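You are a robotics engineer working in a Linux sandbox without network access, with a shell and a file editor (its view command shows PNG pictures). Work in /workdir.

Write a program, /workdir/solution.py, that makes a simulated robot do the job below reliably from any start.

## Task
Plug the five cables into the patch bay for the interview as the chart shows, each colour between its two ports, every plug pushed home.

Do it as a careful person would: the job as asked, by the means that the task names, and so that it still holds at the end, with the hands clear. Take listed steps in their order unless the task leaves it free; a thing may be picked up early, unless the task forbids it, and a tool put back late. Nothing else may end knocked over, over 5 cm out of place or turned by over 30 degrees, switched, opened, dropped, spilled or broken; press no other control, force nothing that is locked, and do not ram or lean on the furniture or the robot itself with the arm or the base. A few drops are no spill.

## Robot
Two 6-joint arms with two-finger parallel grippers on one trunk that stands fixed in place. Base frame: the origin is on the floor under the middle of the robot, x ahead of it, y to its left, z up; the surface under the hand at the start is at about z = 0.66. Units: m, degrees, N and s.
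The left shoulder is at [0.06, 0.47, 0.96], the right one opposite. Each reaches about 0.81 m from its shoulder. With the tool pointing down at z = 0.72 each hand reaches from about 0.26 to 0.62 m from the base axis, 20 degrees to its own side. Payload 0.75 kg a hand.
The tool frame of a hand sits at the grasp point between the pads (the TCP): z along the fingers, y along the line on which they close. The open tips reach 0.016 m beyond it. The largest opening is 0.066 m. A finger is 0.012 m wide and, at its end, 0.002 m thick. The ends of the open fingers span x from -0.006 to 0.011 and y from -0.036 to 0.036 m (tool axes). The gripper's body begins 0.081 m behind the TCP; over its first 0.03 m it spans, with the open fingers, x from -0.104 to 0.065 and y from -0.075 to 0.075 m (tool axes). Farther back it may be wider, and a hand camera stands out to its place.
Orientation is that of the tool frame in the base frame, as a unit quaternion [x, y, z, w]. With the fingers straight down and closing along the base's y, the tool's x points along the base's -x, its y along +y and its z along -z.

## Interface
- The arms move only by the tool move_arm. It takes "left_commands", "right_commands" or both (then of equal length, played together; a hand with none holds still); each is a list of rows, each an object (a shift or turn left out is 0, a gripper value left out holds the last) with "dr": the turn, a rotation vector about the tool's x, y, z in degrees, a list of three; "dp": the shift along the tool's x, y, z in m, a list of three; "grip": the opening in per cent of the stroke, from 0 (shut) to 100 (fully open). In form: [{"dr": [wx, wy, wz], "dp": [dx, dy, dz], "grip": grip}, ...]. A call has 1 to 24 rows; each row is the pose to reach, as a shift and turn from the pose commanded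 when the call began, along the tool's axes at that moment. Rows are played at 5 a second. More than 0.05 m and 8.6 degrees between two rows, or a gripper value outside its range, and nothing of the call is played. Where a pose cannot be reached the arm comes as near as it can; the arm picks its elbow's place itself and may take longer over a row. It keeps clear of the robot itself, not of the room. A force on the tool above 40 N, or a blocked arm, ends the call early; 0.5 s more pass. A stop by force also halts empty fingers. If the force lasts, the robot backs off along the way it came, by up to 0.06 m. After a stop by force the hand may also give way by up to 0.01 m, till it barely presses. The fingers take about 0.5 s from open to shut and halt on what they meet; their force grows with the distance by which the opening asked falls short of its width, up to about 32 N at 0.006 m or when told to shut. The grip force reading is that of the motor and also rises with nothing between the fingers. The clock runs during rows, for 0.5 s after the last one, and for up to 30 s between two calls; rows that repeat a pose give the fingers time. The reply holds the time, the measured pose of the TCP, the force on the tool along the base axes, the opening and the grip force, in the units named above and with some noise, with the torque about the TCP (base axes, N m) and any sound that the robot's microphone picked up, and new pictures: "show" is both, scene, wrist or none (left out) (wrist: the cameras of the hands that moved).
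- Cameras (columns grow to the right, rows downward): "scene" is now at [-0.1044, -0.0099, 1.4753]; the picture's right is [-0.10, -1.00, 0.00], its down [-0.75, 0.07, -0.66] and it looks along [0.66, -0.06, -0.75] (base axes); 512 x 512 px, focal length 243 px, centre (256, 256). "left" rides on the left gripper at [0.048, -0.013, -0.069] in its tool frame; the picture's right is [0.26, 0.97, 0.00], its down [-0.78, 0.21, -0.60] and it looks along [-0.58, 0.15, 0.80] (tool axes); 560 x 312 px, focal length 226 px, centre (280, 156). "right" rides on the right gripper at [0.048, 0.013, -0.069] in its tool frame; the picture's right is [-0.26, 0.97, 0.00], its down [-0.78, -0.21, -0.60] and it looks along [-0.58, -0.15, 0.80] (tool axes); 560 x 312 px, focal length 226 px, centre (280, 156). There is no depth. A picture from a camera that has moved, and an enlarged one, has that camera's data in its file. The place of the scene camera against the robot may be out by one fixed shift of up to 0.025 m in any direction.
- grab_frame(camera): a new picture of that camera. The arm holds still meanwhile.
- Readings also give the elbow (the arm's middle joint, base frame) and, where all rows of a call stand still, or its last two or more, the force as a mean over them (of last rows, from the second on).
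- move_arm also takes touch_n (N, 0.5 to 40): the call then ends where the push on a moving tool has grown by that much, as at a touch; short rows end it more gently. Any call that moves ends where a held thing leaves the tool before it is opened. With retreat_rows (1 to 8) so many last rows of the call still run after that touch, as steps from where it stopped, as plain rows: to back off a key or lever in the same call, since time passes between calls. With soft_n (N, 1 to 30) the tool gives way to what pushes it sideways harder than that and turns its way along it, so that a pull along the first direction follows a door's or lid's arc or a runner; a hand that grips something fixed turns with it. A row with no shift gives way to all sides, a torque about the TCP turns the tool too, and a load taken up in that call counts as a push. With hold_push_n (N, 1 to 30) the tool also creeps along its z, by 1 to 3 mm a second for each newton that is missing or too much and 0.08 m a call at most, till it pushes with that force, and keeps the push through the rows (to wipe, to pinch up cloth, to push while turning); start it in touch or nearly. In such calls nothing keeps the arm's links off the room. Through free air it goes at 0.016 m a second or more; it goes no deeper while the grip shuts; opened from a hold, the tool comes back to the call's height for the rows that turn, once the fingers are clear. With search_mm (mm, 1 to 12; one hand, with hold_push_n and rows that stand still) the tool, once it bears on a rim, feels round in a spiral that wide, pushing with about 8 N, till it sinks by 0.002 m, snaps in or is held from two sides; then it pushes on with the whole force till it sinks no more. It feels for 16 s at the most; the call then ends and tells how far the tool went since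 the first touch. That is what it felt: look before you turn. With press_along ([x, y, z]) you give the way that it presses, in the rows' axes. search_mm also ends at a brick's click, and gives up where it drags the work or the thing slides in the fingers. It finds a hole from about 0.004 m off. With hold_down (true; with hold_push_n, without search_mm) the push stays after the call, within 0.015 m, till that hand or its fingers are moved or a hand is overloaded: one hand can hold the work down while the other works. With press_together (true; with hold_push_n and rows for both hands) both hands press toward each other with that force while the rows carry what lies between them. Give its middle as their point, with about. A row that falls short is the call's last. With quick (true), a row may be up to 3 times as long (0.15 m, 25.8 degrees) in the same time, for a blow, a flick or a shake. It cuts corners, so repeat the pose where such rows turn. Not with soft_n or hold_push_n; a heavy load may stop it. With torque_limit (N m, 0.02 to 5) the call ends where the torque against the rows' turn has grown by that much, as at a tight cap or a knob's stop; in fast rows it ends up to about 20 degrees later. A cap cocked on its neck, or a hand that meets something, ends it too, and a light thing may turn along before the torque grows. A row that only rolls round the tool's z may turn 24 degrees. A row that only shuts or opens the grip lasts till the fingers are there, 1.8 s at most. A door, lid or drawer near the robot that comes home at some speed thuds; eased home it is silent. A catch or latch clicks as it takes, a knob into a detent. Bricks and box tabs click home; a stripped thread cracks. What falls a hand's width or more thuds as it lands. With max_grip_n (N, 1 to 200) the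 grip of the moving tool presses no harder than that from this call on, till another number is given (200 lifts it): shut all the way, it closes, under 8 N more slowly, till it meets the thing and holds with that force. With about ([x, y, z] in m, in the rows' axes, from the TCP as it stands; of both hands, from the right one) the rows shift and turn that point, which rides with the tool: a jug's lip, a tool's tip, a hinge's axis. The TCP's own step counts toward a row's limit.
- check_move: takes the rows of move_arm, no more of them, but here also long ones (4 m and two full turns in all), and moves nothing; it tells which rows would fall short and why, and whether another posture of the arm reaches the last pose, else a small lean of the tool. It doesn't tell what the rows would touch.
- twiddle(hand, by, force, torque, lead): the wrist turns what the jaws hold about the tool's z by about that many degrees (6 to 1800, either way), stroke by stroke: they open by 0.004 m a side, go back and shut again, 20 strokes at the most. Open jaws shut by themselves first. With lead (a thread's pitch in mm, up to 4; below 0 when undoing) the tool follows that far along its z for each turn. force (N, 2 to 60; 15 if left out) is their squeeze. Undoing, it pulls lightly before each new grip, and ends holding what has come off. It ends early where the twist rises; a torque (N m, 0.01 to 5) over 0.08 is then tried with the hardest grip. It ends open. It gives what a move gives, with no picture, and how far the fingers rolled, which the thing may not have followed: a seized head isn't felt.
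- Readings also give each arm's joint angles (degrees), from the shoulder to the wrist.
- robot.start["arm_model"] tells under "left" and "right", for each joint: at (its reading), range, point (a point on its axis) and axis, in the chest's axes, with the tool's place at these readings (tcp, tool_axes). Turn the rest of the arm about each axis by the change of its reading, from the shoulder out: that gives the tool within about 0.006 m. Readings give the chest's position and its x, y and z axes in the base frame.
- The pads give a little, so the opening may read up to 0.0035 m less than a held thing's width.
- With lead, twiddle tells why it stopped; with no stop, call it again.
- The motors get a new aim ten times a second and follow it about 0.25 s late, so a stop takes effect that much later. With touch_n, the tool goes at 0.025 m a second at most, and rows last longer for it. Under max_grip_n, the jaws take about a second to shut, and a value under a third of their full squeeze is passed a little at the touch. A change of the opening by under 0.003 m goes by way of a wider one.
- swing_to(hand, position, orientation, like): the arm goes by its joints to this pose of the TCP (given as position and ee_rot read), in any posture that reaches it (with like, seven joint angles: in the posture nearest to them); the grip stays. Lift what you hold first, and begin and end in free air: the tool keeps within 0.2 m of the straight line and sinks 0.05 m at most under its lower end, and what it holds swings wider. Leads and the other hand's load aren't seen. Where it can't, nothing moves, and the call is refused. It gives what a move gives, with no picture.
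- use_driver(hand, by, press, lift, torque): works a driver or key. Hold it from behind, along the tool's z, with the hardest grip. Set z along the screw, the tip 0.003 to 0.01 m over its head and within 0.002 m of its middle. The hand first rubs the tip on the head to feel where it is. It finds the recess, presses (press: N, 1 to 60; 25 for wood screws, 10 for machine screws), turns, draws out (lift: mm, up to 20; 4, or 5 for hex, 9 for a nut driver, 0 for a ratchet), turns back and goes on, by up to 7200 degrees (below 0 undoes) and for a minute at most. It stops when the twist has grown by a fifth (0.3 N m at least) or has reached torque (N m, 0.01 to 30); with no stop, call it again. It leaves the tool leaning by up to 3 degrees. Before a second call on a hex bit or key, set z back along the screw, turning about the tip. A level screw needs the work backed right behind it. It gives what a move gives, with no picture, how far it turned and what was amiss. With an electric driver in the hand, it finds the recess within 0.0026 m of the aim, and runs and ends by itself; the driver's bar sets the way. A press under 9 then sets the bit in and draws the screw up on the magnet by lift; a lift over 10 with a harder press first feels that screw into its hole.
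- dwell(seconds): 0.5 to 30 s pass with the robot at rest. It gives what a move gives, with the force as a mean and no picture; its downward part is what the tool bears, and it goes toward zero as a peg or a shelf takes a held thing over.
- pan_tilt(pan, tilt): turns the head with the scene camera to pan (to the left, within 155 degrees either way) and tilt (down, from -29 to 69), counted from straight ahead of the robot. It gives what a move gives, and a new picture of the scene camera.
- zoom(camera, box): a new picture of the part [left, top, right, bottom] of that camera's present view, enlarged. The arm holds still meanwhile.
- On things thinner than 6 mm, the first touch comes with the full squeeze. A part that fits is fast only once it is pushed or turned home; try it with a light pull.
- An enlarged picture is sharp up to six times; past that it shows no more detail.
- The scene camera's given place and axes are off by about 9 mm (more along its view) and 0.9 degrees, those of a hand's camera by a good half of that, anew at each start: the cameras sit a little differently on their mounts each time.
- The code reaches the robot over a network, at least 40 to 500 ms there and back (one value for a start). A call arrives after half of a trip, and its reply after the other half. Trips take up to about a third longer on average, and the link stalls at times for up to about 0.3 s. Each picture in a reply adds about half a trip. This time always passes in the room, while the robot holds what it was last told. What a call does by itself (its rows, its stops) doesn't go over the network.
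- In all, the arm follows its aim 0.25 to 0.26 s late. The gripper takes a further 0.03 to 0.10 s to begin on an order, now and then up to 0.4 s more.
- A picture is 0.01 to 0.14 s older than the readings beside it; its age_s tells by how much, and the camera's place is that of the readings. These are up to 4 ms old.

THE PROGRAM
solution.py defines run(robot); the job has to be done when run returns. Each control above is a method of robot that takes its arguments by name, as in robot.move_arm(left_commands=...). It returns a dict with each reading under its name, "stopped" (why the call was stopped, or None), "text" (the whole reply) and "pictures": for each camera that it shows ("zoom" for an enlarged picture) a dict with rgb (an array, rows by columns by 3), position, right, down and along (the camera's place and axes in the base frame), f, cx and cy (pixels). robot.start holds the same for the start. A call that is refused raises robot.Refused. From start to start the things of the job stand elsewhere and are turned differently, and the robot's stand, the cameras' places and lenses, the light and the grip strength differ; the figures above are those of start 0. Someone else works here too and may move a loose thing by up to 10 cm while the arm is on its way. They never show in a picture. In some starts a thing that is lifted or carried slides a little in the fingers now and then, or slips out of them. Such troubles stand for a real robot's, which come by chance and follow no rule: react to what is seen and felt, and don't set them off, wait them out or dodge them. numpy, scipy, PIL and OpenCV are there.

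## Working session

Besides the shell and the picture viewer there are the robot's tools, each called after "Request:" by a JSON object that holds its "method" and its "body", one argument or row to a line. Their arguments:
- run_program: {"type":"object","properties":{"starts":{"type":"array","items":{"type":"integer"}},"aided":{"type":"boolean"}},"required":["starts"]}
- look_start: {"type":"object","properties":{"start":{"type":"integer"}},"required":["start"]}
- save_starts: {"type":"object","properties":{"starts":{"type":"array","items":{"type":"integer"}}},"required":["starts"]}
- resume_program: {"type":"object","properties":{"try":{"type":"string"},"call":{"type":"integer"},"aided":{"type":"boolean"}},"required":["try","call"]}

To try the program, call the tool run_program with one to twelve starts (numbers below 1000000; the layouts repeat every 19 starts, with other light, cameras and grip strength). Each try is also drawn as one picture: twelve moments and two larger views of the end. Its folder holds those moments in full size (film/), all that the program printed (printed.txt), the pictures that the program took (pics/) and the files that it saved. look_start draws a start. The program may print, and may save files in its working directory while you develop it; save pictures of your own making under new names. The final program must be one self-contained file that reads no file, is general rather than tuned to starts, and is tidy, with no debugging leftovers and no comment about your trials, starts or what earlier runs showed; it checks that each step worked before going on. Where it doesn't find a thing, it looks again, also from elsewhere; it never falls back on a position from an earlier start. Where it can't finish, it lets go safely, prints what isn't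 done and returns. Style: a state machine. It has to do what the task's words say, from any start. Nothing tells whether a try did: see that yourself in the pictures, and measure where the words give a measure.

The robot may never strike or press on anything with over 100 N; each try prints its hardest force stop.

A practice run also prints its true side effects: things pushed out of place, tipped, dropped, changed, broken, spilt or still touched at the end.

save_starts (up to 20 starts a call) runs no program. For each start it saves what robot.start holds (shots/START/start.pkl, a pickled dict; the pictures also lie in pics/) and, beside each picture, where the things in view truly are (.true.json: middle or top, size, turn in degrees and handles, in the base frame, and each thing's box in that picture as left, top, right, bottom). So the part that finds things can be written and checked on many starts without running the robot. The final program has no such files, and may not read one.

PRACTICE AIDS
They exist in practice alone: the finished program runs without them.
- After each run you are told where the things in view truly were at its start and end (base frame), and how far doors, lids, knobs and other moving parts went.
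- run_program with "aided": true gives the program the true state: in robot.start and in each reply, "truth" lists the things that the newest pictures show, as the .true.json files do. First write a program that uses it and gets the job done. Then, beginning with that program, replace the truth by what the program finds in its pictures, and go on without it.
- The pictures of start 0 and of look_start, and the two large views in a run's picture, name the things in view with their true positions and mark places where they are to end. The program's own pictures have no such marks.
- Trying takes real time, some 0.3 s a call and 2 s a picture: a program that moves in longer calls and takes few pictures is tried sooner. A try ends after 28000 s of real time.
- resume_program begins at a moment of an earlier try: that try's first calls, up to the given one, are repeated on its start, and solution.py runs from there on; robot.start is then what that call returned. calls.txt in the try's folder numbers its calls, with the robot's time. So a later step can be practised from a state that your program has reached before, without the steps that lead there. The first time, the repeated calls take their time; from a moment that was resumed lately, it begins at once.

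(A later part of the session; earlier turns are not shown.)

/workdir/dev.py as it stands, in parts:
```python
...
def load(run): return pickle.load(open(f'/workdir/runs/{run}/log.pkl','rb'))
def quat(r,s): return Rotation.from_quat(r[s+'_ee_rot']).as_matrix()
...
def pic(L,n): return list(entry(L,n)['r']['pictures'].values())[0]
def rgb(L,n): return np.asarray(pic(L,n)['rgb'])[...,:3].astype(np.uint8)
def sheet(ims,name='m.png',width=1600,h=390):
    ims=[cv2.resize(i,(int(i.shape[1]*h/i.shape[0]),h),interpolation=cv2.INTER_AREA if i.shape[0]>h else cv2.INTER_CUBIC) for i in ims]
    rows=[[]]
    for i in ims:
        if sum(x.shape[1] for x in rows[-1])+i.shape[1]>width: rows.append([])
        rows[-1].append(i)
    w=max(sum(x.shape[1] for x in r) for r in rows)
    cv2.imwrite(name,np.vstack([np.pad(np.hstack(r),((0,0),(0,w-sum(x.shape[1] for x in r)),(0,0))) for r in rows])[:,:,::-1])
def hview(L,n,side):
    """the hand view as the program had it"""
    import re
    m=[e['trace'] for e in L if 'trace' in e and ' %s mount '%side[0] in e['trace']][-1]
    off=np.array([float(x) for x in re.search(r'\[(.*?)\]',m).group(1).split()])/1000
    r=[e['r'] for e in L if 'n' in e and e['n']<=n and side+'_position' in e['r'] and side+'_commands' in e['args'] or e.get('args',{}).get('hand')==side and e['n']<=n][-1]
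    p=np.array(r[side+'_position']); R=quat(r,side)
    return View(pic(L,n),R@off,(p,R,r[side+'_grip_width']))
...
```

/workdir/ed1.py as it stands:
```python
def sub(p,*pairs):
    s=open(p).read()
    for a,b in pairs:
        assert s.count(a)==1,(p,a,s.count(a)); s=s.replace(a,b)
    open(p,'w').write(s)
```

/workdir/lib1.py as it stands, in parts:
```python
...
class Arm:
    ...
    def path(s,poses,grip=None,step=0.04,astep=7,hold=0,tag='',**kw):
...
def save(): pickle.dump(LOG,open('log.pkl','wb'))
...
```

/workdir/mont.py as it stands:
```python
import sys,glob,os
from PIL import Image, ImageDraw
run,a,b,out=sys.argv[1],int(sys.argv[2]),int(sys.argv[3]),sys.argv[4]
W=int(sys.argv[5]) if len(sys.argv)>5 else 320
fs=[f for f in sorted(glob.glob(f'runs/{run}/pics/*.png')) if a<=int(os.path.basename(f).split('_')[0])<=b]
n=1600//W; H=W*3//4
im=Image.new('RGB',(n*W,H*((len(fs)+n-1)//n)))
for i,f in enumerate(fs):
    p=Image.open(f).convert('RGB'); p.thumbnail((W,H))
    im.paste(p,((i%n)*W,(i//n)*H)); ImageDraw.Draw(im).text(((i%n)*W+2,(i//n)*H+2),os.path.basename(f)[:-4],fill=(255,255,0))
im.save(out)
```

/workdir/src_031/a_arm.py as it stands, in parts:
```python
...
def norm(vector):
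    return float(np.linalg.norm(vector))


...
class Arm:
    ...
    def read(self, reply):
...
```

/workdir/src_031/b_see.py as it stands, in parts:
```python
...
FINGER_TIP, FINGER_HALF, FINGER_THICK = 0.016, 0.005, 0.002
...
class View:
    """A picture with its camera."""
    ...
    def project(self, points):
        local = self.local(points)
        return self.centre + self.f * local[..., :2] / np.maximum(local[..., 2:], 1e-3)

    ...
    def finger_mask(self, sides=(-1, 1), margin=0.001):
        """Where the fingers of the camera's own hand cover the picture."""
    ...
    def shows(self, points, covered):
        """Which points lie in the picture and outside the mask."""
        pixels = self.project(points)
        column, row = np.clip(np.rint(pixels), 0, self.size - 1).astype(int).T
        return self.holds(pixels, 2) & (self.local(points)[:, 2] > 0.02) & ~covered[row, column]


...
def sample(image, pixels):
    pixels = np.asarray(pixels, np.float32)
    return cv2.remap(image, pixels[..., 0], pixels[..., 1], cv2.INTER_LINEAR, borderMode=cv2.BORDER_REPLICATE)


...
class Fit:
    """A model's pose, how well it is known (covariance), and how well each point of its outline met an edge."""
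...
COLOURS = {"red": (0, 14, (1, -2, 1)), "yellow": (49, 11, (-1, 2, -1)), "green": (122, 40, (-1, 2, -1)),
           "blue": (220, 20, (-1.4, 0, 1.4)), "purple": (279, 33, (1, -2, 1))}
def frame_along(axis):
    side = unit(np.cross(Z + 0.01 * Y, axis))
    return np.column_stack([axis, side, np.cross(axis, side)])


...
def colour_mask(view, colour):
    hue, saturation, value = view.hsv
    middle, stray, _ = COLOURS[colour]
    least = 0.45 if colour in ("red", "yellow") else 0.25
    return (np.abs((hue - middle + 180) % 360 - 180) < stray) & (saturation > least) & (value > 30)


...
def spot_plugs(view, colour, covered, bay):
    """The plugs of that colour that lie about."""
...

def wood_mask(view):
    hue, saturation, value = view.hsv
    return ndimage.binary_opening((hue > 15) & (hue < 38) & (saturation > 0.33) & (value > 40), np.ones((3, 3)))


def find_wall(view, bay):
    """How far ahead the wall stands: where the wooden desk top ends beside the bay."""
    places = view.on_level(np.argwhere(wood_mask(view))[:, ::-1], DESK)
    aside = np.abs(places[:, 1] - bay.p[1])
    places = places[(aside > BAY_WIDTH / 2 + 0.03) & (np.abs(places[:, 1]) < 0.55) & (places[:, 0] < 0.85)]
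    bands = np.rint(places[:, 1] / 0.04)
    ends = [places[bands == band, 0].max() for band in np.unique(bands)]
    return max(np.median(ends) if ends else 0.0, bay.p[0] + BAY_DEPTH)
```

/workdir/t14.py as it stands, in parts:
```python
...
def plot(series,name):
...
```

```bash
cd /workdir; ls shots | tr '\n' ' '; echo; python - <<'E'
import json,glob
f=sorted(glob.glob('shots/0/pics/*scene*.true.json'))[0]
d=json.load(open(f))
for t in (d if isinstance(d,list) else d.get('things',d)):
    if 'tray' in t['name'] or 'green' in t['name']: print(t)
E
ls runs | tr '\n' ' ' | cut -c1-2500; echo; cat src/e6.py; sed -n 1,262p src/a_arm.py | sed -n '/^class Arm/,$p'
```

```text
0 1 10 11 12 13 14 15 16 17 18 2 3 4 5 6 7 8 9 
{'name': 'green patch cable', 'centre': [0.411, -0.474, 0.667], 'corners': [[0.316, -0.455, 0.666], [0.314, -0.486, 0.666], [0.524, -0.499, 0.671], [0.525, -0.459, 0.671]], 'top_z': 0.671, 'box': [343, 263, 370, 309]}
{'name': 'green jack plug', 'centre': [0.558, -0.46, 0.671], 'size': [0.014, 0.014, 0.07], 'yaw': -92.0, 'tilt': 90, 'foot_top_z': [0.664, 0.678], 'box': [338, 251, 344, 264]}
{'name': 'green jack plug', 'centre': [0.557, -0.5, 0.671], 'size': [0.014, 0.014, 0.07], 'yaw': -92.0, 'tilt': 90, 'foot_top_z': [0.664, 0.678], 'box': [347, 251, 354, 263]}
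002_start1 003_start0 004_start0 005_start11 006_start11 007_start0 007_start13 007_start3 007_start6 008_start0 008_start12 008_start3 008_start6 009_start0 009_start11 010_start11 010_start22 010_start25 011_start1 011_start14 011_start18 011_start3 011_start7 011_start9 012_start12 012_start4 013_start0 013_start9 014_start0 014_start9 015_start0 016_start0 016_start9 017_start0 017_start3 017_start4 017_start9 018_start1 018_start2 018_start4 018_start5 019_start6 019_start7 020_start15 020_start6 021_start6 022_start10 022_start11 022_start6 022_start8 023_start12 023_start6 024_start32 024_start33 024_start35 024_start36 024_start37 024_start38 025_start39 025_start40 025_start41 025_start47 026_start119 026_start120 026_start121 026_start122 026_start123 026_start124 026_start125 026_start126 026_start127 026_start128 027_start120 027_start122 027_start123 027_start125 027_start129 027_start130 027_start131 027_start132 027_start133 027_start134 027_start135 027_start136 028_start132 028_start136 028_start137 028_start138 029_start200 029_start201 029_start202 029_start203 029_start204 029_start205 029_start206 029_start207 029_start208 029_start209 029_start210 029_start211 030_start205 030_start207 030_start209 031_start136 031_start139 031_start140 031_start205 031_start207 031_start209 032_start212 032_start213 032_start214 032_start215 032_start216 032_start217 032_start218 032_start219 032_start220 032_start221 033_start222 033_start223 033_start224 033_start225 033_start226 033_start227 033_start228 033_start229 033_start230 

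import re
def trace(*a,**k): pass
def run(robot):
    room=Room(); h=Hand(robot,'right',room); l=Hand(robot,'left',room); l.park()
    h.travel(np.array([0.38,-0.1,0.86]),attitude(0,0,10))
    for y in (0.05,-0.15,-0.4):
      for z in (0.68,0.74,0.8,0.86,0.92):
        out=[]
        for lean,roll in ((-20,0),(0,0),(15,0),(32,0),(40,0),(5,80)):
            R=attitude(0,roll,lean); xs=0.36-0.01*np.arange(24)
            rows=[{"dp":(h.aim_axes.T@(np.array([x,y,z])-h.aim)).tolist(),"dr":np.degrees(rotvec(h.aim_axes.T@R)).tolist()} for x in xs]
            t=robot.check_move(right_commands=rows)['text']
            if y==0.05 and z==0.8 and lean==32: print(t[:900])
            m=re.search(r"row (\d+)[^;)]*body",t); m2=re.search(r"rows? (\d+)",t)
            out.append('%.2f'%xs[int(m.group(1))-1] if m else ('(%.2f)'%xs[int(m2.group(1))-1] if m2 else '-'))
        print(y,z,out)
class Arm:
    """One arm: its readings, the pose that it was last told, and its moves."""

    STIFFNESS = np.array([70.0, 150, 150, 35, 70, 8])
    # Friction and sag: how far a joint's command has to lead, either way, before the joint follows.
    SLACK = np.radians([[-0.12, -2.0, -0.82, -0.22, -0.24, -0.12], [0.12, -0.28, 0.08, 0.18, 0.2, 0.12]])

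    def __init__(self, robot, side):
        self.robot, self.side = robot, side
        self.sign = 1 if side == "left" else -1
        self.kin = Kinematics(robot.start, side)
        self.learnt, self.heard_snap, self.aim_known = np.zeros((2, 6)), False, True
        self.read(robot.start)
        self.aim, self.aim_axes = self.p.copy(), self.R.copy()

    def read(self, reply):
        self.reply = reply  # trace(
        self.p = np.array(reply[self.side + "_position"])
        self.R = Rotation.from_quat(reply[self.side + "_ee_rot"]).as_matrix()
        self.q = np.radians(reply[self.side + "_joint angles"])[Kinematics.JOINTS]
        self.force = np.array(reply[self.side + "_ft_force"])  # trace(
        self.width = reply[self.side + "_grip_width"]
        self.heard_snap |= "snap" in str(reply.get("heard"))

    def take_reply(self, reply, p, R):
        """Notes where a call left the arm; tells whether it ran to its end."""
        self.read(reply)
        whole = not reply["stopped"] and "out of reach" not in reply["text"]
        self.aim, self.aim_axes = (p, R) if whole else (self.p.copy(), self.R.copy())
        self.aim_known &= whole
        trace(self, "stop", reply["stopped"] or "out of reach") if not whole else None
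        if "left the tool" in (reply["stopped"] or ""):
            raise Trouble("the plug slipped out of the fingers")
        return whole

    def play(self, poses, grip=None, **options):
        """Sends the poses as rows."""
        for first in range(0, len(poses), 24):
            part = poses[first:first + 24]
            rows = [{"dp": (self.aim_axes.T @ (p - self.aim)).tolist(),
                     "dr": np.degrees(rotvec(self.aim_axes.T @ R)).tolist()} for p, R in part]
            if grip is not None:
                rows[0]["grip"] = float(np.clip(100 * grip / 0.066, 0, 100))
            if not self.take_reply(self.robot.move_arm(**{self.side + "_commands": rows}, **options), *part[-1]):
                return False
        return True

    def steps_to(self, p, R, step):
        twist = rotvec(R @ self.aim_axes.T)
        count = int(max(1, np.ceil(norm(p - self.aim) / step), np.ceil(np.degrees(norm(twist)) / 5)))
        return [(self.aim + (p - self.aim) * k / count, rotmat(twist * k / count) @ self.aim_axes)
                for k in range(1, count + 1)]

    def shift(self, offset, step=0.02, **options):
        return self.play(self.steps_to(self.aim + offset, self.aim_axes, step), **options)

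    def set_grip(self, width):
        return self.play([(self.aim, self.aim_axes)], grip=width)

    def rise(self, height):
        """Lifts the hand with the wrist as it is, which keeps a nearly straight wrist from spinning."""
        q, poses = self.q.copy(), []
        p0, R0, _ = self.kin.forward(q)
        count = int(np.ceil(height / 0.012))
        for _ in range(count):
            q[:3] += np.linalg.lstsq(self.kin.forward(q)[2][:3, :3], Z * height / count, rcond=0.05)[0]
            p, R, _ = self.kin.forward(q)
            poses.append((self.aim + p - p0, R @ R0.T @ self.aim_axes))
        return self.play(poses)

    def postures(self, p, R, flip_cost=0.0):
        """The postures for the pose, the handiest first."""
        cost = lambda q: np.abs(q - self.q)[3:].sum() + 1.5 * abs(q[3]) + flip_cost * (q[4] * self.q[4] < 0)
        return sorted(self.kin.postures(p, R), key=cost)

    def swing(self, p, R, q):
        """Goes by the joints to the pose, in the posture q."""
        reply = self.robot.swing_to(hand=self.side, position=p.tolist(), like=np.degrees(np.insert(q, 2, 0)).tolist(),
                                    orientation=Rotation.from_matrix(R).as_quat().tolist())
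        self.learnt[:], self.aim_known = 0, True
        return self.take_reply(reply, p, R)

    def can_glide(self, q):
        """Whether the wrist stays bent all the way to that posture."""
        return q[4] * self.q[4] > 0 and min(abs(q[4]), abs(self.q[4])) > np.radians(11)

    def glide(self, p, R, q):
        """Goes to the pose in rows along which all joints turn evenly.

        Rows count from the commanded pose, which a stop leaves in doubt; a swing on the spot sets it anew.
        """
        poses = self.kin.way(self.q, q, 20)
        length = max(max(norm(b[0] - a[0]) / 0.028, np.degrees(norm(rotvec(b[1] @ a[1].T))) / 6)
                     for a, b in zip(poses, poses[1:]))
        count = int(np.ceil(max(20 * length, np.degrees(np.abs(q - self.q).max()) / 8, 2)))
        self.learnt[:] = 0
        whole = self.play(self.kin.way(self.q, q, count)[1:-1] + [(p, R)])
        if whole and not self.aim_known:
            with suppress(self.robot.Refused):
                return self.swing(p, R, q)
        return whole

    def posed(self, change):
        """The reading that a change of the joints would bring, and the Jacobian there."""
        (p0, R0, _), (p, R, J) = self.kin.forward(self.q), self.kin.forward(self.q + change)
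        return self.p + p - p0, R @ R0.T @ self.R, J

    def joints_to(self, p, R):
        """The small change of the joints that takes the tool from its reading to the pose."""
        scale, change = np.array([10, 10, 10, 1, 1, 1]), np.zeros(6)
        for _ in range(3):
            here, axes, J = self.posed(change)
            J, error = scale[:, None] * J, scale * np.r_[p - here, rotvec(R @ axes.T)]
            change += np.linalg.solve(J.T @ J + 3e-4 * np.eye(6), J.T @ error - 3e-4 * change)
        return change

    def slack(self):
        """The joints' slack; that of the shoulder grows with the reach."""
        reach = norm((self.p - self.kin.points[0])[:2])
        return self.SLACK * [1, reach / 0.5, 1, 1, 1, 1] + self.learnt

    def command_for(self, p, R, push=np.zeros(3), trim=0.0):
        """The command that takes up each joint's slack and brings the reading to the pose, or pushes that hard."""
        wanted, lead = self.joints_to(p, R), self.joints_to(self.aim, self.aim_axes)
        give = self.kin.forward(self.q)[2][:3].T @ push / self.STIFFNESS + trim
        there, axes, _ = self.posed(np.clip(lead - give + 12 * wanted, *self.slack()) + give)
        return p + there - self.p, axes @ self.R.T @ R

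    def steer(self, p, R, step=0.01, **options):
        """One move through free air toward the pose; the slack is learnt from how the joints follow."""
        before = self.q
        if not self.play(self.steps_to(*self.command_for(p, R), step), **options):
            return False
        lead, moved = self.joints_to(self.aim, self.aim_axes), self.q - before
        beyond, ways = lead - self.slack(), np.array([[-1], [1]])
        told = (ways * moved > np.radians(0.25)) | (ways * beyond > 0)
        self.learnt = np.clip(self.learnt + 0.3 * told * beyond, -0.01, 0.01)
        return True

    def settle(self, p, R, within, tries=3, **options):
        """Steers till the reading is that near to the pose."""
        for _ in range(tries):
            if not self.steer(p, R, **options):
                return False
            trace(self, "settle", (self.p - p) * 1000, np.degrees(rotvec(self.R @ R.T)))
            if norm(self.p - p) < within and norm(rotvec(self.R @ R.T)) < 12 * within:
                break
        return True
```

```bash
cd /workdir; python - <<'E'
from PIL import Image
fs=['572','596','613','676']
im=Image.new('RGB',(1120,624))
for i,f in enumerate(fs):
    p=Image.open(f'runs/033_start228/pics/{f}_zoom.png').convert('RGB'); print(p.size); p=p.resize((560,312))
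    p=p.point(lambda v:min(255,int(255*(v/255)**0.7)))
    im.paste(p,((i%2)*560,(i//2)*312))
im.save('m1.png')
E
```

```text
(560, 312)
(560, 312)
(560, 312)
(560, 312)
```

View /workdir/m1.png

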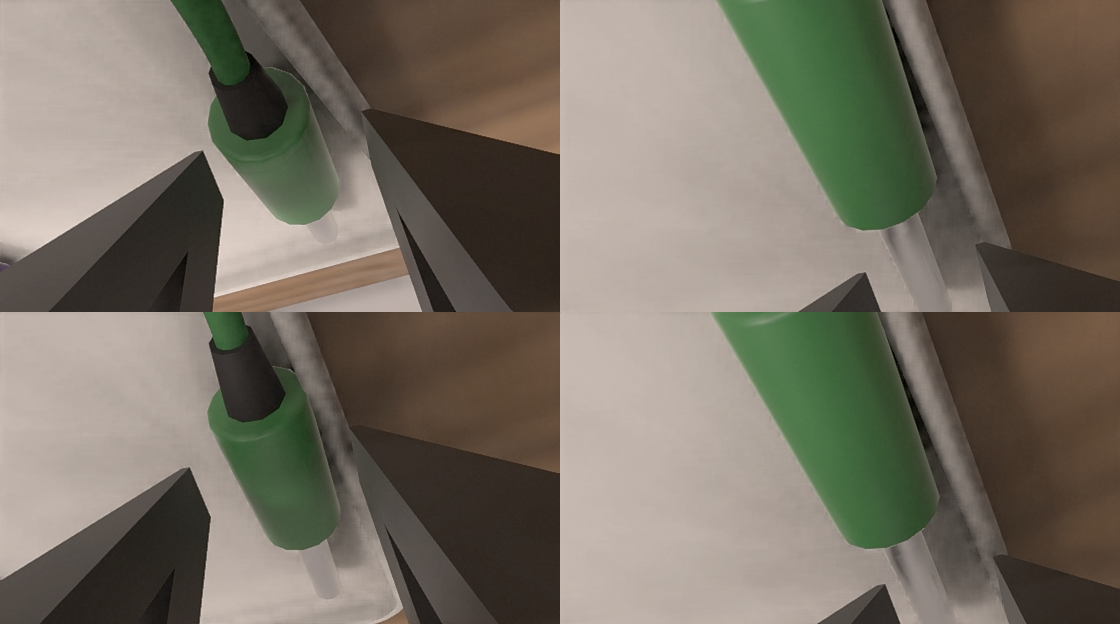

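```bash
cd /workdir; cat dev.py | head -60; ls runs/029_start205 runs/031_start205 runs/027_start122; du -sh runs/031_start205/log.pkl; grep -n "def spot_plugs" -B2 -A48 src/b_see.py; grep -n "def colour_mask" -A14 src/b_see.py; grep -v '^\s*$' runs/031_start205/printed.txt | sed -n 20,36p | cut -c1-170; nproc
```

```text
import sys,pickle,glob
exec(open('/workdir/src/a_arm.py').read())
np.set_printoptions(precision=4,suppress=True,linewidth=200)
def load(run): return pickle.load(open(f'/workdir/runs/{run}/log.pkl','rb'))
def quat(r,s): return Rotation.from_quat(r[s+'_ee_rot']).as_matrix()
exec(open('/workdir/src/b_see.py').read())
from mont import mont
def truth_bay(st):
    c=np.array([t for t in st['truth'] if t['name']=='patch bay'][0]['centre']); return np.array([c[0]-0.08,c[1],0.705]),np.eye(3)
def draw(v,pts,w=None,k=2):
    im=cv2.resize(v.rgb.astype(np.uint8),None,fx=k,fy=k,interpolation=cv2.INTER_CUBIC)
    for i,u in enumerate(v.project(pts)):
        if v.holds(u): cv2.circle(im,tuple(int(x) for x in ((u+0.5)*k-0.5)*8),8,(0,255,0) if w is None or w[i]>0.3 else (255,0,0),-1,cv2.LINE_AA,3)
    return im
def rectify(v,pose,ys,zs,top=False):
    yy,zz=np.meshgrid(ys,zs); P=np.stack([0*yy,yy,zz],-1) if not top else np.stack([zz,yy,0*yy+top],-1)
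    return sample(v.rgb,v.project(P@pose[1].T+pose[0])).astype(np.uint8)
def hv(e,off,c='right'):
    r=e['state']; p=np.array(r[c+'_position']);R=quat(r,c)
    return View(list(e['pic']['pictures'].values())[0],R@off,(p,R,r[c+'_grip_width']))
def mounts(L):
    out={}
    for e in L:
        if 'pic' in e and e['tag']=='cal' and e['state'][e['side']+'_grip_width']<0.04: out[e['side']]=fit_fingertips(hv(e,np.zeros(3),e['side']))[0]
    return out
def tplugs(r,col): return [(np.array(t['centre']),t['yaw'],t['tilt']) for t in r.get('truth',[]) if t['name']==col+' jack plug']
def entry(L,n): return [e for e in L if e.get('n')==n][0]
def pic(L,n): return list(entry(L,n)['r']['pictures'].values())[0]
def rgb(L,n): return np.asarray(pic(L,n)['rgb'])[...,:3].astype(np.uint8)
def sheet(ims,name='m.png',width=1600,h=390):
    ims=[cv2.resize(i,(int(i.shape[1]*h/i.shape[0]),h),interpolation=cv2.INTER_AREA if i.shape[0]>h else cv2.INTER_CUBIC) for i in ims]
    rows=[[]]
    for i in ims:
        if sum(x.shape[1] for x in rows[-1])+i.shape[1]>width: rows.append([])
        rows[-1].append(i)
    w=max(sum(x.shape[1] for x in r) for r in rows)
    cv2.imwrite(name,np.vstack([np.pad(np.hstack(r),((0,0),(0,w-sum(x.shape[1] for x in r)),(0,0))) for r in rows])[:,:,::-1])
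def hview(L,n,side):
    """the hand view as the program had it"""
    import re
    m=[e['trace'] for e in L if 'trace' in e and ' %s mount '%side[0] in e['trace']][-1]
    off=np.array([float(x) for x in re.search(r'\[(.*?)\]',m).group(1).split()])/1000
    r=[e['r'] for e in L if 'n' in e and e['n']<=n and side+'_position' in e['r'] and side+'_commands' in e['args'] or e.get('args',{}).get('hand')==side and e['n']<=n][-1]
    p=np.array(r[side+'_position']); R=quat(r,side)
    return View(pic(L,n),R@off,(p,R,r[side+'_grip_width']))
def trace(*a,**k): pass
runs/027_start122:
calls.txt
film
film.png
log.pkl
pics
printed.txt
solution.py

runs/029_start205:
calls.txt
film
film.png
pics
printed.txt
solution.py

runs/031_start205:
calls.txt
film
film.png
log.pkl
pics
printed.txt
solution.py
104M	runs/031_start205/log.pkl
431-
432-
433:def spot_plugs(view, colour, covered, bay):
434-    """The plugs of that colour that lie about."""
435-    places = resting_places(view, np.stack(np.meshgrid(np.arange(view.size[0]), np.arange(view.size[1])), -1), bay)
436-    scale = view.scale(places)
437-    on_desk = (np.abs(places[..., 0] - 0.42) < 0.3) & (np.abs(places[..., 1]) < 0.72) & ~covered
438-    if not np.any(on_desk & colour_mask(view, colour)):
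439-        return []
440-    painted = bridged_mask(view, colour, np.median(scale[on_desk & colour_mask(view, colour)]))
441-    thickness = ndimage.distance_transform_edt(painted & on_desk) / scale
442-    thickness *= (thickness * scale > 1.9) & (ndimage.uniform_filter(view.hsv[1], 5) > 0.37)
443-    image, outline, fits = colour_image(view, colour), plug_outline(view, covered, False), []
444-    cable = colour_mask(view, colour).astype(np.float32)
445-    while thickness.max() > 0.0042:
446-        seed = np.unravel_index(thickness.argmax(), thickness.shape)
447-        thickness[np.linalg.norm(places - places[seed], axis=2) < 0.008] = 0
448-        reaches = np.maximum(2.0, scale[seed] * np.array([6, 4, 3, 2, 1.5, 1]) / 1000)
449-        for yaw in range(0, 180, 20):
450-            prior = Fit.guess(places[seed], turn(Z, yaw), (0.008, 0.008, 0.006), (1, 5, 20), turn(Z, yaw))
451-            fit = fit_edges(view, image, outline, prior, reaches, 12)
452-            if fit.met.sum() > 33:
453-                fits.append(point_to_tip(view, cable, fit))
454-    found = []
455-    for fit in sorted(fits, key=lambda fit: -fit.met.sum() - 10 * fit.sureness):
456-        if fit.sureness > 1.15 and barrel_fill(view, painted, fit, covered) > FILL:
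457-            found.append(fit)
458-            painted &= ~plug_mask(view, fit.p, fit.R[:, 0])
459-    return found
460-
461-
462-def spot_cable(view, colour):
463-    """Places on the desk where the cable of that colour runs straight, each with its direction either way."""
464-    places = view.on_level(np.argwhere(colour_mask(view, colour) & ~view.finger_mask())[:, ::-1], DESK + 0.008)
465-    places = places[(np.abs(places[:, 0] - 0.42) < 0.25) & (np.abs(places[:, 1]) < 0.72)]
466-    found, left = [], np.ones(len(places), bool)
467-    while left.any():
468-        gaps = np.linalg.norm(places - places[left.argmax()], axis=1)
469-        left &= gaps > 0.01
470-        near = places[gaps < 0.015]
471-        _, spread, ways = np.linalg.svd(near - near.mean(0), full_matrices=False)
472-        if len(near) > 15 and spread[1] < 0.35 * spread[0]:
473-            found += [Fit(near.mean(0), frame_along(sign * ways[0]), None) for sign in (1, -1)]
474-    return found
475-
476-
477-def spot_offered(view, colour, guess, covered):
478-    """The plug that the other hand holds out some way from the guess, or None; its width tells how far it is."""
479-    thickness = ndimage.distance_transform_edt(colour_mask(view, colour) & ~covered)
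480-    labels, count = ndimage.label(thickness > 0.6 * BARREL_RADIUS * view.scale(guess.p))
481-    found = []
365:def colour_mask(view, colour):
366-    hue, saturation, value = view.hsv
367-    middle, stray, _ = COLOURS[colour]
368-    least = 0.45 if colour in ("red", "yellow") else 0.25
369-    return (np.abs((hue - middle + 180) % 360 - 180) < stray) & (saturation > least) & (value > 30)
370-
371-
372-def others_mask(view, colour):
373-    """The pixels of the cables of all other colours."""
374-    others = np.any([colour_mask(view, other) for other in COLOURS if other != colour], axis=0)
375-    return ndimage.binary_dilation(others, iterations=2)
376-
377-
378-def bridged_mask(view, colour, scale):
379-    """The pixels of that colour, and those of other cables where they cross it."""
17 #19 - === inspect 
17 #20 - scene bay [0.486 -0.107 0.705] [-0.347 -0.192 -0.419] 0.9189 163.6
17 #20 - === choose 
17 #20 - === plan 
17 #21 l route yellow 3 barrel 0 28 - -12.53 [0.548 0.216 0.668] [0.982 -0.189 -0.024] [31.6 44.0 97.4 -33.4 15.8 51.2]
17 #21 - === pick 
26 #22 l travel 0 [0.460 0.235 0.802] [34.8 25.3 113.3 -31.5 19.3 51.8]
27 #24 l spot [[3.0 -6.2 0.4] [-7.7 -45.6 0.3]] [2.509 2.438]
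27 #24 l travel 0 [0.521 0.219 0.720] [31.6 43.9 100.2 -51.5 10.1 65.7]
29 #26 l sight [-4.4 2.3 5.4] [0.2 0.7 -3.4] 83.75 0.8697 1 | true-seen [-1.1 2.0 -2.6]
31 #27 l settle [-0.764 -0.501 -0.841] [0.065 -0.032 0.049]
31 #28 l sight [0.624 0.247 -0.370] [0.000 -0.000 0.035] 82.95 0.9086 1 | true-seen [-1.7 1.7 -2.3]
32 #29 l settle [-0.0 0.4 -1.4] [0.141 0.329 -0.072]
32 #30 l sight [-0.574 0.466 0.246] [-0.022 -0.093 0.186] 81.48 0.8114 1 | true-seen [-1.1 1.3 -2.5]
34 #31 l settle [0.0 -1.0 0.9] [-0.230 0.086 0.055]
36 #33 l gripped 0.0128 [1.7 -1.6 -1.3] [0.951 0.709 0.451]
38 #35 l held [-0.1 0.0 11.1] 28 [-0.043 0.053 -0.080] 0 52.32 0.865 0.975 | true-seen [-1.3 1.0 -3.1]
2
```

```bash
cd /workdir; cp -r src src_033; python - <<'E'
from ed1 import sub
sub('src/b_see.py',('''def find_wall(view, bay):''','''def find_rim(view, place, across):
    """How far along across the nearest rim runs from a place: where a tray's pale edge meets the wood."""
    steps = np.arange(-0.03, 0.0301, 0.0005)
    steps = steps[np.abs(steps) > 0.004]
    points = place + np.outer(steps, across)
    _, saturation, value = view.hsv
    pale = (saturation < 0.3) & (value > 0.4 * np.percentile(value, 90))
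    wood, pale = (sample(mask.astype(np.float32), view.project(points)[None])[0] > 0.5
                  for mask in (wood_mask(view), pale))
    known = (wood | pale) & view.shows(points, view.finger_mask())
    steps, ways = steps[known], np.diff(pale[known].astype(int))
    rims = [steps[k + (way > 0)] + way * RIM_THICK / 2 for k, way in enumerate(ways) if way]
    return min(rims, key=abs, default=np.inf)


def find_wall(view, bay):'''),('''def wood_mask(view):''','''RIM_THICK = 0.003


def wood_mask(view):'''))
E
cat > t60.py <<'E'
exec(open('dev.py').read())
import re,os
rows=[]
for run in sys.argv[1:]:
    if not os.path.exists(f'runs/{run}/log.pkl'): continue
    L=load(run); lines=[l for l in open(f'runs/{run}/printed.txt').read().split('\n') if l.strip()]
    bay=None; route=None
    for i,l in enumerate(lines):
        w=l.split()
        if 'scene bay' in l: bay=Fit(np.array([float(x) for x in re.findall(r'\[(.*?)\]',l)[0].split()]),np.eye(3),None)
        if len(w)>6 and w[3]=='route' and w[6] in('pin','barrel'):
            b=re.findall(r'\[(.*?)\]',l); route=(w[4],w[6],w[7],w[8],np.array([float(x) for x in b[0].split()]),np.array([float(x) for x in b[1].split()]))
        if len(w)>4 and w[3]=='spot' and route and not l.split('spot')[1].strip().startswith('[]'):
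            n=int(w[1][1:]); side='left' if w[2]=='l' else 'right'
            out='?'
            for m in lines[i+1:i+30]:
                if ' spot ' in m: out=None; break
                if 'Setback' in m: out=m[17:60]; break
                if ' gripped ' in m: out='w '+m.split()[4]; 
                if ' held ' in m: break
            if out is None: continue
            v=hview(L,n,side)
            rows.append((run,n,route,out,v.rgb.astype(np.uint8),dict(pic(L,n),rgb=None),v.origin,v.hand,bay))
    del L
pickle.dump(rows,open('rims_%s.pkl'%sys.argv[1],'wb')); print(len(rows))
E
(python t60.py $(ls runs | grep -e '^026' -e '^028' -e '^031') &  python t60.py $(ls runs | grep -e '^027' -e '^030' -e '^025'); wait); ls rims*
```

```text
Traceback (most recent call last):
  File "/workdir/t60.py", line 1, in <module>
    exec(open('dev.py').read())
    ~~~~^^^^^^^^^^^^^^^^^^^^^^^
  File "<string>", line 7, in <module>
  File "/workdir/mont.py", line 3, in <module>
    run,a,b,out=sys.argv[1],int(sys.argv[2]),int(sys.argv[3]),sys.argv[4]
                            ~~~^^^^^^^^^^^^^
ValueError: invalid literal for int() with base 10: '025_start40'
Traceback (most recent call last):
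  File "/workdir/t60.py", line 1, in <module>
    exec(open('dev.py').read())
    ~~~~^^^^^^^^^^^^^^^^^^^^^^^
  File "<string>", line 7, in <module>
  File "/workdir/mont.py", line 3, in <module>
    run,a,b,out=sys.argv[1],int(sys.argv[2]),int(sys.argv[3]),sys.argv[4]
                            ~~~^^^^^^^^^^^^^
ValueError: invalid literal for int() with base 10: '026_start120'
ls: cannot access 'rims*': No such file or directory
```

```bash
cd /workdir; mv mont.py picsheet.py; sed -i '/^from mont import mont/d' dev.py; (python t60.py $(ls runs | grep -e '^026' -e '^028' -e '^031') &  python t60.py $(ls runs | grep -e '^027' -e '^030' -e '^025'); wait); ls rims*
cat > t61.py <<'E'
exec(open('dev.py').read())
res=[]
for f in sys.argv[1:]:
  for run,n,route,out,im,pc,origin,hand,bay in pickle.load(open(f,'rb')):
    v=View(dict(pc,rgb=im),0,hand); v.origin=origin
    ps=[p for p in spot_plugs(v,route[0],v.finger_mask(),bay) if norm(p.p-route[4])<0.05]
    if not ps: continue
    p=min(ps,key=lambda p:norm(p.p-route[4])); p=Fit(p.p,frame_along(p.R[:,0]*np.sign(p.R[:,0]@route[5])),None)
    res.append((run,n,route,out,im,pc,origin,hand,p.p,p.R))
pickle.dump(res,open('p'+sys.argv[1],'wb'))
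E
for f in rims_*.pkl; do python t61.py $f & done; wait; ls prims*
```

```text
204
202
rims_025_start39.pkl
rims_026_start119.pkl
prims_025_start39.pkl
prims_026_start119.pkl
```

```bash
cd /workdir; cat > t62.py <<'E'
exec(open('dev.py').read())
R=[r for f in sorted(glob.glob('prims*')) for r in pickle.load(open(f,'rb'))]
ims=[];rows=[]
for run,n,route,out,im,pc,origin,hand,p,Rr in R:
    v=View(dict(pc,rgb=im),0,hand); v.origin=origin
    rb,rp=(find_rim(v,p+s*Rr[:,0],Rr[:,1]) for s in (-0.001,0.033))
    r=rb if route[1]=='barrel' else rp
    rows.append((abs(r),route[1],out,run,n,rb,rp,route[2],v,p,Rr))
rows.sort(key=lambda r:r[0])
print(len(rows),sum(np.isfinite(r[0]) for r in rows))
for r in rows:
    if r[0]<0.0205:
        print('%5.1f %-6s roll %3s %-14s #%d  b %.1f p %.1f %s'%(r[0]*1000,r[1],r[7],r[3],r[4],r[5]*1000,r[6]*1000,r[2]))
        v,p,Rr=r[8:]
        xs=np.arange(0.06,-0.045,-0.0005); ys=np.arange(0.035,-0.035,-0.0005)
        P=p+xs[:,None,None]*Rr[:,0]+ys[None,:,None]*Rr[:,1]
        im=sample(v.rgb,v.project(P)).astype(np.uint8).copy()
        for s,q in ((-0.001,r[5]),(0.033,r[6])):
            if np.isfinite(q): cv2.circle(im,(int((0.035-q)/0.0005),int((0.06-s)/0.0005)),3,(0,255,255),1)
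        cv2.putText(im,'%s %d'%(r[3][-3:],r[4]),(2,12),0,0.4,(255,255,255)); ims.append(im)
sheet(ims,h=210)
E
python t62.py
```

```text
406 85
  2.5 pin    roll  12 027_start132   #462  b inf p 2.5 w 0.0047
  7.0 barrel roll   0 027_start131   #517  b 7.0 p 2.5 w 0.0129
 12.0 barrel roll   8 027_start134   #473  b 12.0 p 17.5 w 0.0158
 13.5 barrel roll   8 025_start39    #477  b 13.5 p 20.5 w 0.0128
 18.0 pin    roll   0 026_start123   #560  b inf p -18.0 w 0.005
 19.0 barrel roll   0 025_start40    #494  b 19.0 p inf something is in the fingers' way to the gre
 19.0 pin    roll   0 027_start130   #483  b 13.0 p 19.0 w 0.0048
 19.5 pin    roll   0 026_start123   #542  b inf p -19.5 something is in the fingers' way to the red
 19.5 pin    roll  24 030_start207   #514  b 13.5 p 19.5 w 0.0048
 20.5 pin    roll   0 027_start123   #353  b inf p -20.5 w 0.005
```

View /workdir/m.png

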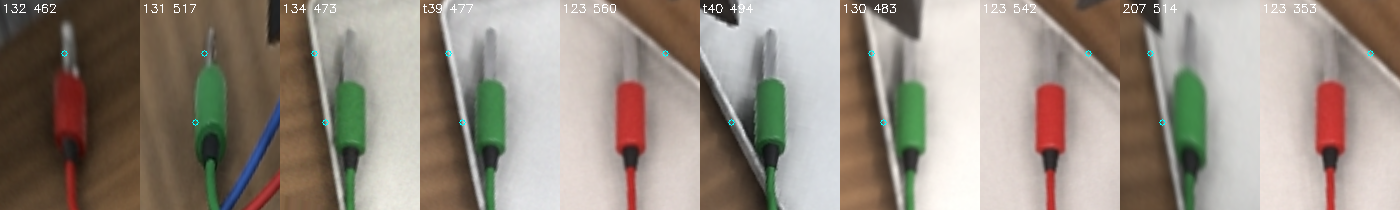

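```bash
cd /workdir; cat runs/02[4-8]*/printed.txt runs/03[01]*/printed.txt | grep ' gripped ' | awk '{printf "%.4f\n",$5}' | sort | uniq -c | awk '{printf "%s:%s ",$2,$1}'; echo; cat runs/0[23]*/printed.txt | grep -e ' pinched ' | cut -c1-60 | awk '{printf "%s ",$5}'; echo; cat runs/033_start228/pics/565_right.json; cat runs/033_start228/pics/709_zoom.json; grep -n "" runs/033_start228/calls.txt | sed -n '500,530p' | cut -d: -f2 | tr '\n' ';'
```

```text
0.0000:1 0.0046:1 0.0047:14 0.0048:75 0.0049:62 0.0050:60 0.0051:52 0.0052:10 0.0110:1 0.0125:9 0.0126:21 0.0127:79 0.0128:75 0.0129:74 0.0130:53 0.0131:15 0.0132:26 0.0133:43 0.0134:24 0.0135:9 0.0136:21 0.0137:8 0.0138:1 0.0145:1 0.0158:1 
0.0025 0.0026 0.0005 0.0049 0.0008 0 0 0.0023 0.0026 0 0 0.0029 0.0029 0 0 0.0047 0.008 0.0025 0.0081 0.0026 
{"position": [0.3725, -0.3947, 0.8181], "right": [0.4242, 0.8951, 0.1376], "down": [0.2404, -0.2578, 0.9358], "along": [0.8731, -0.3639, -0.3244], "f": 226.2, "cx": 280.0, "cy": 156.0, "age_s": 0.099}{"position": [-0.1093, -0.0168, 1.4705], "right": [-0.1689, -0.9856, 0.0], "down": [-0.7717, 0.1323, -0.6221], "along": [0.6131, -0.1051, -0.783], "f": 540.2, "cx": 75.4, "cy": 236.5, "age_s": 0.101}500 803.6 s move_arm;501 806.6 s move_arm;502 808.4 s move_arm;503 809.7 s move_arm;504 811.1 s move_arm;505 812.7 s move_arm;506 814.4 s move_arm;507 816.3 s swing_to;508 816.8 s zoom;509 817.9 s zoom;510 823.9 s move_arm;511 826.7 s swing_to;512 827.2 s grab_frame;513 829.2 s swing_to;514 829.6 s zoom;515 831.9 s move_arm;516 832.3 s zoom;517 834.2 s move_arm;518 835.4 s move_arm;519 835.8 s zoom;520 837.4 s move_arm;521 838.6 s move_arm;522 839.8 s move_arm;523 845.8 s move_arm;524 847.1 s move_arm;525 848.3 s move_arm;526 849.8 s move_arm;527 851.5 s move_arm;528 853.3 s move_arm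;529 856.1 s swing_to;530 856.6 s zoom;
```

```bash
cd /workdir; grep -e ' pinched ' -e 'route tug' runs/0[23]*/printed.txt | cut -c6-150
```

```text
020_start15/printed.txt:643 #494 r route tug green [0.592 -0.382 0.669] [0.441 -0.351 0.668] 5 [-0.110 -0.040 0.000] [18.7 33.5 113.6 -4.3 28.5 2
020_start15/printed.txt:661 #502 r pinched 0.0025 [0.441 -0.352 0.678] [-0.500 0.000 0.500]
020_start6/printed.txt:92 #70 l route tug yellow [0.543 0.203 0.671] [0.393 0.170 0.668] 5 [-0.110 0.040 0.000] [43.9 39.5 100.0 -5.5 36.9 52.1]
020_start6/printed.txt:108 #78 l pinched 0.0026 [0.394 0.173 0.676] [0.500 0.000 0.200]
020_start6/printed.txt:498 #346 l route tug blue [0.530 0.258 0.668] [0.292 0.012 0.668] 5 [-0.110 0.040 0.000] [64.4 48.0 81.5 -3.7 46.3 41.1]
020_start6/printed.txt:510 #354 l pinched 0.0005 [0.291 0.011 0.676] [0.200 0.900 0.600]
020_start6/printed.txt:1254 #833 l route tug red [0.310 0.078 0.671] [0.279 0.071 0.668] 5 [0.041 0.040 0.000] [64.0 41.8 95.0 -7.2 42.4 89.2]
020_start6/printed.txt:1271 #841 l pinched 0.0049 [0.280 0.076 0.676] [-0.700 -0.100 -0.100]
020_start6/printed.txt:1325 #883 l route tug blue [0.530 0.258 0.668] [0.297 0.019 0.668] 5 [-0.110 0.040 0.000] [63.5 47.4 82.9 -3.4 45.4 37.1]
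020_start6/printed.txt:1337 #891 l pinched 0.0008 [0.295 0.015 0.676] [0.0 -2.1 0.5]
020_start6/printed.txt:1390 #933 l route tug blue [0.530 0.258 0.668] [0.301 0.029 0.668] 5 [-0.110 0.040 0.000] [62.6 46.4 85.1 -3.5 44.3 37.9]
020_start6/printed.txt:1403 #941 l pinched 0 [0.298 0.027 0.676] [-0.1 1.8 1.6]
020_start6/printed.txt:1455 #983 l route tug blue [0.530 0.258 0.668] [0.296 0.039 0.668] 5 [-0.110 0.040 0.000] [62.6 44.8 88.5 -3.6 42.4 37.3]
020_start6/printed.txt:1468 #991 l pinched 0 [0.293 0.035 0.676] [0.100 0.400 -0.100]
022_start6/printed.txt:105 #80 l route tug yellow [0.545 0.204 0.669] [0.396 0.170 0.668] 5 [-0.110 0.040 0.000] [43.7 39.8 99.5 -5.5 37.2 52.8]
022_start6/printed.txt:121 #88 l pinched 0.0023 [0.396 0.174 0.676] [-0.200 0.700 0.800]
023_start6/printed.txt:94 #73 l route tug yellow [0.545 0.206 0.669] [0.378 0.168 0.668] 5 [-0.110 0.040 0.000] [45.1 38.1 103.2 -4.9 34.7 44.6]
023_start6/printed.txt:114 #81 l pinched 0.0026 [0.379 0.173 0.676] [-0.900 -0.200 0.600]
024_start37/printed.txt:80 #67 l route tug yellow [0.542 0.167 0.670] [0.395 0.142 0.668] 5 [-0.110 0.040 0.000] [46.4 42.1 94.2 -5.6 40.4 57.3]
024_start37/printed.txt:93 #75 l pinched 0 [0.394 0.140 0.689] [1.4 -1.9 0.9]
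024_start37/printed.txt:124 #99 l route tug yellow [0.544 0.167 0.668] [0.392 0.142 0.668] 5 [-0.110 0.040 0.000] [46.7 42.0 94.6 -5.7 40.2 57.8]
024_start37/printed.txt:137 #107 l pinched 0 [0.391 0.139 0.689] [-0.100 -0.200 -0.600]
026_start120/printed.txt:83 #70 l route tug yellow [0.547 0.203 0.668] [0.393 0.167 0.668] 5 [-0.110 0.040 0.000] [44.1 39.7 99.6 -5.5 37.1 52.2]
026_start120/printed.txt:98 #78 l pinched 0.0029 [0.393 0.172 0.677] [-2.6 1.9 0.4]
027_start120/printed.txt:89 #71 l route tug yellow [0.547 0.206 0.665] [0.397 0.168 0.668] 5 [-0.110 0.040 0.000] [43.7 39.8 99.2 -5.2 37.2 50.0]
027_start120/printed.txt:104 #79 l pinched 0.0029 [0.396 0.172 0.676] [-1.7 0.7 1.0]
027_start132/printed.txt:160 #117 l route tug yellow [0.546 0.167 0.668] [0.393 0.141 0.668] 5 [-0.110 0.040 0.000] [46.6 42.2 94.1 -5.6 40.4 57.
027_start132/printed.txt:176 #125 l pinched 0 [0.392 0.139 0.689] [1.4 -0.2 -0.3]
027_start132/printed.txt:189 #135 l route tug yellow [0.547 0.167 0.667] [0.395 0.141 0.668] 5 [-0.110 0.040 0.000] [46.4 42.3 93.8 -5.5 40.5 56.
027_start132/printed.txt:203 #143 l pinched 0 [0.394 0.140 0.689] [1.3 -0.4 0.3]
027_start132/printed.txt:602 #434 l route tug red [0.294 0.110 0.668] [0.294 0.110 0.668] 5 [0.100 -0.003 0.000] [59.3 37.6 104.3 -6.7 35.2 62.9]
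027_start132/printed.txt:619 #442 l pinched 0.0047 [0.295 0.108 0.677] [-0.800 -0.600 0.700]
027_start136/printed.txt:201 #113 l route tug yellow [0.506 0.217 0.667] [0.493 0.202 0.668] 18 [-0.090 0.040 0.000] [23.0 54.0 71.4 20.1 60.6 -1
027_start136/printed.txt:292 #162 l route tug yellow [0.506 0.217 0.667] [0.493 0.202 0.668] 18 [-0.090 0.040 0.000] [23.0 53.9 71.6 20.1 60.5 -1
028_start132/printed.txt:167 #125 l route tug yellow [0.545 0.168 0.668] [0.402 0.142 0.668] 5 [-0.110 0.040 0.000] [45.8 42.9 92.5 -5.5 41.3 57.
028_start132/printed.txt:183 #133 l pinched 0.008 [0.400 0.140 0.689] [0.000 0.700 -0.300]
028_start132/printed.txt:186 #135 l pinched 0.0025 [0.405 0.139 0.677] [-0.9 0.7 5.0]
031_start139/printed.txt:86 #70 l route tug yellow [0.551 0.205 0.667] [0.401 0.168 0.668] 5 [-0.110 0.040 0.000] [43.3 40.3 98.2 -5.1 37.7 49.6]
031_start139/printed.txt:100 #78 l pinched 0.0081 [0.401 0.172 0.676] [0.500 -0.600 0.100]
031_start139/printed.txt:103 #80 l pinched 0.0026 [0.403 0.172 0.676] [-0.5 -0.5 6.8]
```

```bash
cd /workdir; python - <<'E'
s=open('src/b_see.py').read()
a=s.index('def find_rim'); b=s.index('def find_wall')
s=s[:a]+'''def find_rim(view, place, axes):
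    """How far to the side of a place, along the second of the axes, the nearest rim of a tray runs."""
    _, saturation, value = view.hsv
    wood, pale = wood_mask(view), (saturation < 0.3) & (value > 0.4 * np.percentile(value, 90))
    covered, rims = view.finger_mask() | (wood == pale), []
    offsets = np.r_[-0.03:-0.004:0.0005, 0.004:0.03:0.0005]
    for along in (-FINGER_HALF, 0, FINGER_HALF):
        points = place + along * axes[:, 0] + np.outer(offsets, axes[:, 1])
        known = view.shows(points, covered)
        if known.sum() > 20:
            on_tray = ndimage.median_filter(sample(pale.astype(np.float32), view.project(points[known])[None])[0], 9)
            steps = np.diff((on_tray > 0.5).astype(int))
            rims += [offsets[known][k + (step > 0)] + step * RIM_THICK / 2 for k, step in enumerate(steps) if step]
    return min(rims, key=abs, default=np.inf)


'''+s[b:]
open('src/b_see.py','w').write(s)
E
sed -i 's/find_rim(v,p+s\*Rr\[:,0\],Rr\[:,1\])/find_rim(v,p+s*Rr[:,0],Rr)/' t62.py
cat > t63.py <<'E'
exec(open('dev.py').read())
import json
from PIL import Image
L=load('031_start205'); st=[e['start'] for e in L if 'start' in e][0]; fv=View(st['pictures']['right']); p0=np.array(st['right_position']); R0=quat(st,'right')
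out=[]
for run,n,w in [('033_start228',n,w) for n,w in ((512,.026),(565,.026),(587,.018),(607,.026),(647,.026),(668,.018),(690,.026))]:
    pc=json.load(open(f'runs/{run}/pics/{n}_right.json')); im=np.array(Image.open(f'runs/{run}/pics/{n}_right.png').convert('RGB'))
    v=View(dict(pc,rgb=im)); T=v.axes@fv.axes.T; v.hand=(v.origin+T@(p0-fv.origin),T@R0,w)
    for p in spot_plugs(v,'green',v.finger_mask(),Fit(np.array([0.49,-0.1,0.705]),np.eye(3),None)):
        out.append((run,n,('green','barrel','0'),'228',im,pc,v.origin,v.hand,p.p,frame_along(p.R[:,0])))
pickle.dump(out,open('prims_228.pkl','wb'))
E
python t63.py; python t62.py
```

```text
414 66
  6.5 barrel roll   0 027_start131   #517  b -6.5 p 3.0 w 0.0129
  9.0 barrel roll   0 033_start228   #690  b 9.0 p 11.0 228
  9.5 barrel roll   0 033_start228   #587  b 9.5 p 13.5 228
 10.0 barrel roll   0 033_start228   #607  b 10.0 p 14.5 228
 10.0 barrel roll   0 033_start228   #668  b 10.0 p 13.0 228
 11.0 barrel roll   8 027_start134   #473  b 11.0 p 16.5 w 0.0158
 11.0 barrel roll   0 033_start228   #647  b 11.0 p 14.5 228
 12.0 barrel roll   8 025_start39    #477  b 12.0 p 19.0 w 0.0128
 13.5 pin    roll   0 026_start123   #560  b inf p -13.5 w 0.005
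 13.5 barrel roll   0 033_start228   #565  b 13.5 p 21.5 228
 14.5 pin    roll   0 026_start123   #542  b inf p -14.5 something is in the fingers' way to the red
 15.0 pin    roll   0 027_start123   #353  b inf p -15.0 w 0.005
 15.5 barrel roll   0 025_start40    #494  b 15.5 p inf something is in the fingers' way to the gre
 16.5 pin    roll   0 027_start123   #334  b inf p -16.5 something is in the fingers' way to the red
 18.5 pin    roll   0 027_start130   #483  b 12.0 p 18.5 w 0.0048
 18.5 pin    roll  24 030_start207   #514  b 13.0 p 18.5 w 0.0048
```

View /workdir/m.png

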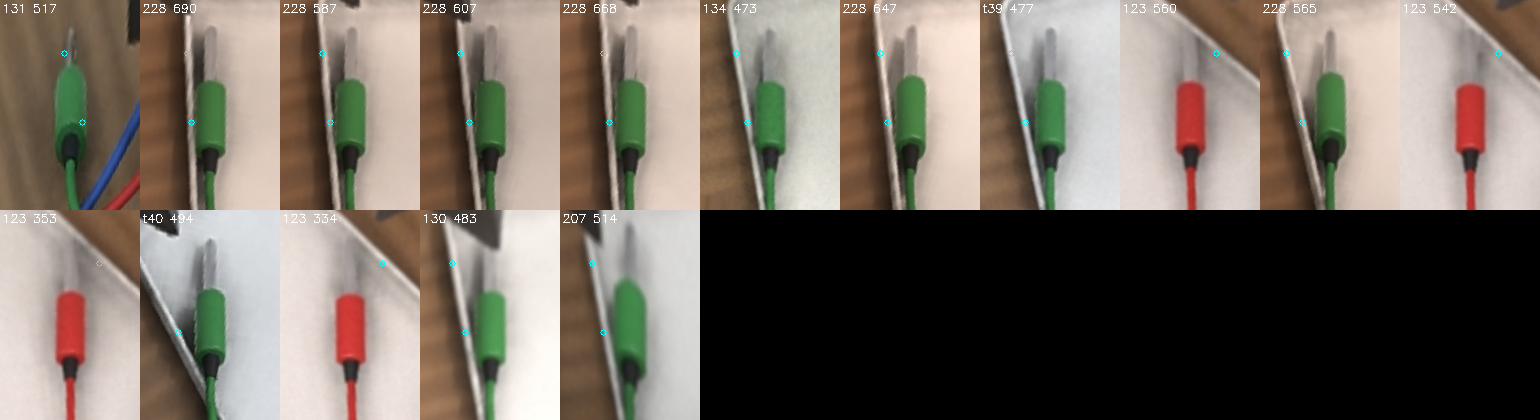

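```bash
cd /workdir; cat > t64.py <<'E'
exec(open('dev.py').read())
import matplotlib; matplotlib.use('Agg'); import matplotlib.pyplot as plt
R=[r for f in sorted(glob.glob('prims*')) for r in pickle.load(open(f,'rb'))]
S=[];V=[];H=[];odd=[]
for run,n,route,out,im,pc,origin,hand,p,Rr in R:
    v=View(dict(pc,rgb=im),0,hand); v.origin=origin
    xs=np.arange(-0.006,0.04,0.003); ys=np.r_[-0.028:-0.009:0.002,0.009:0.028:0.002]
    P=(p+xs[:,None,None]*Rr[:,0]+ys[None,:,None]*Rr[:,1]).reshape(-1,3)
    k=v.shows(P,v.finger_mask()|np.any([colour_mask(v,c) for c in COLOURS],0))
    h,s,val=(sample(c,v.project(P[k])[None])[0] for c in v.hsv)
    S+=list(s);V+=list(val);H+=list(h)
    if run=='027_start131' and n==517: odd=(s,val)
f,a=plt.subplots(1,2,figsize=(14,6)); a[0].hist2d(S,V,bins=80,norm=matplotlib.colors.LogNorm()); a[0].plot(*odd,'r.',ms=2); a[1].hist2d(S,H,bins=[80,120],range=[[0,0.8],[0,120]],norm=matplotlib.colors.LogNorm()); f.savefig('m.png',dpi=80)
E
python t64.py 2>&1 | tail -3
```

```text
    import matplotlib; matplotlib.use('Agg'); import matplotlib.pyplot as plt
    ^^^^^^^^^^^^^^^^^
ModuleNotFoundError: No module named 'matplotlib'
```

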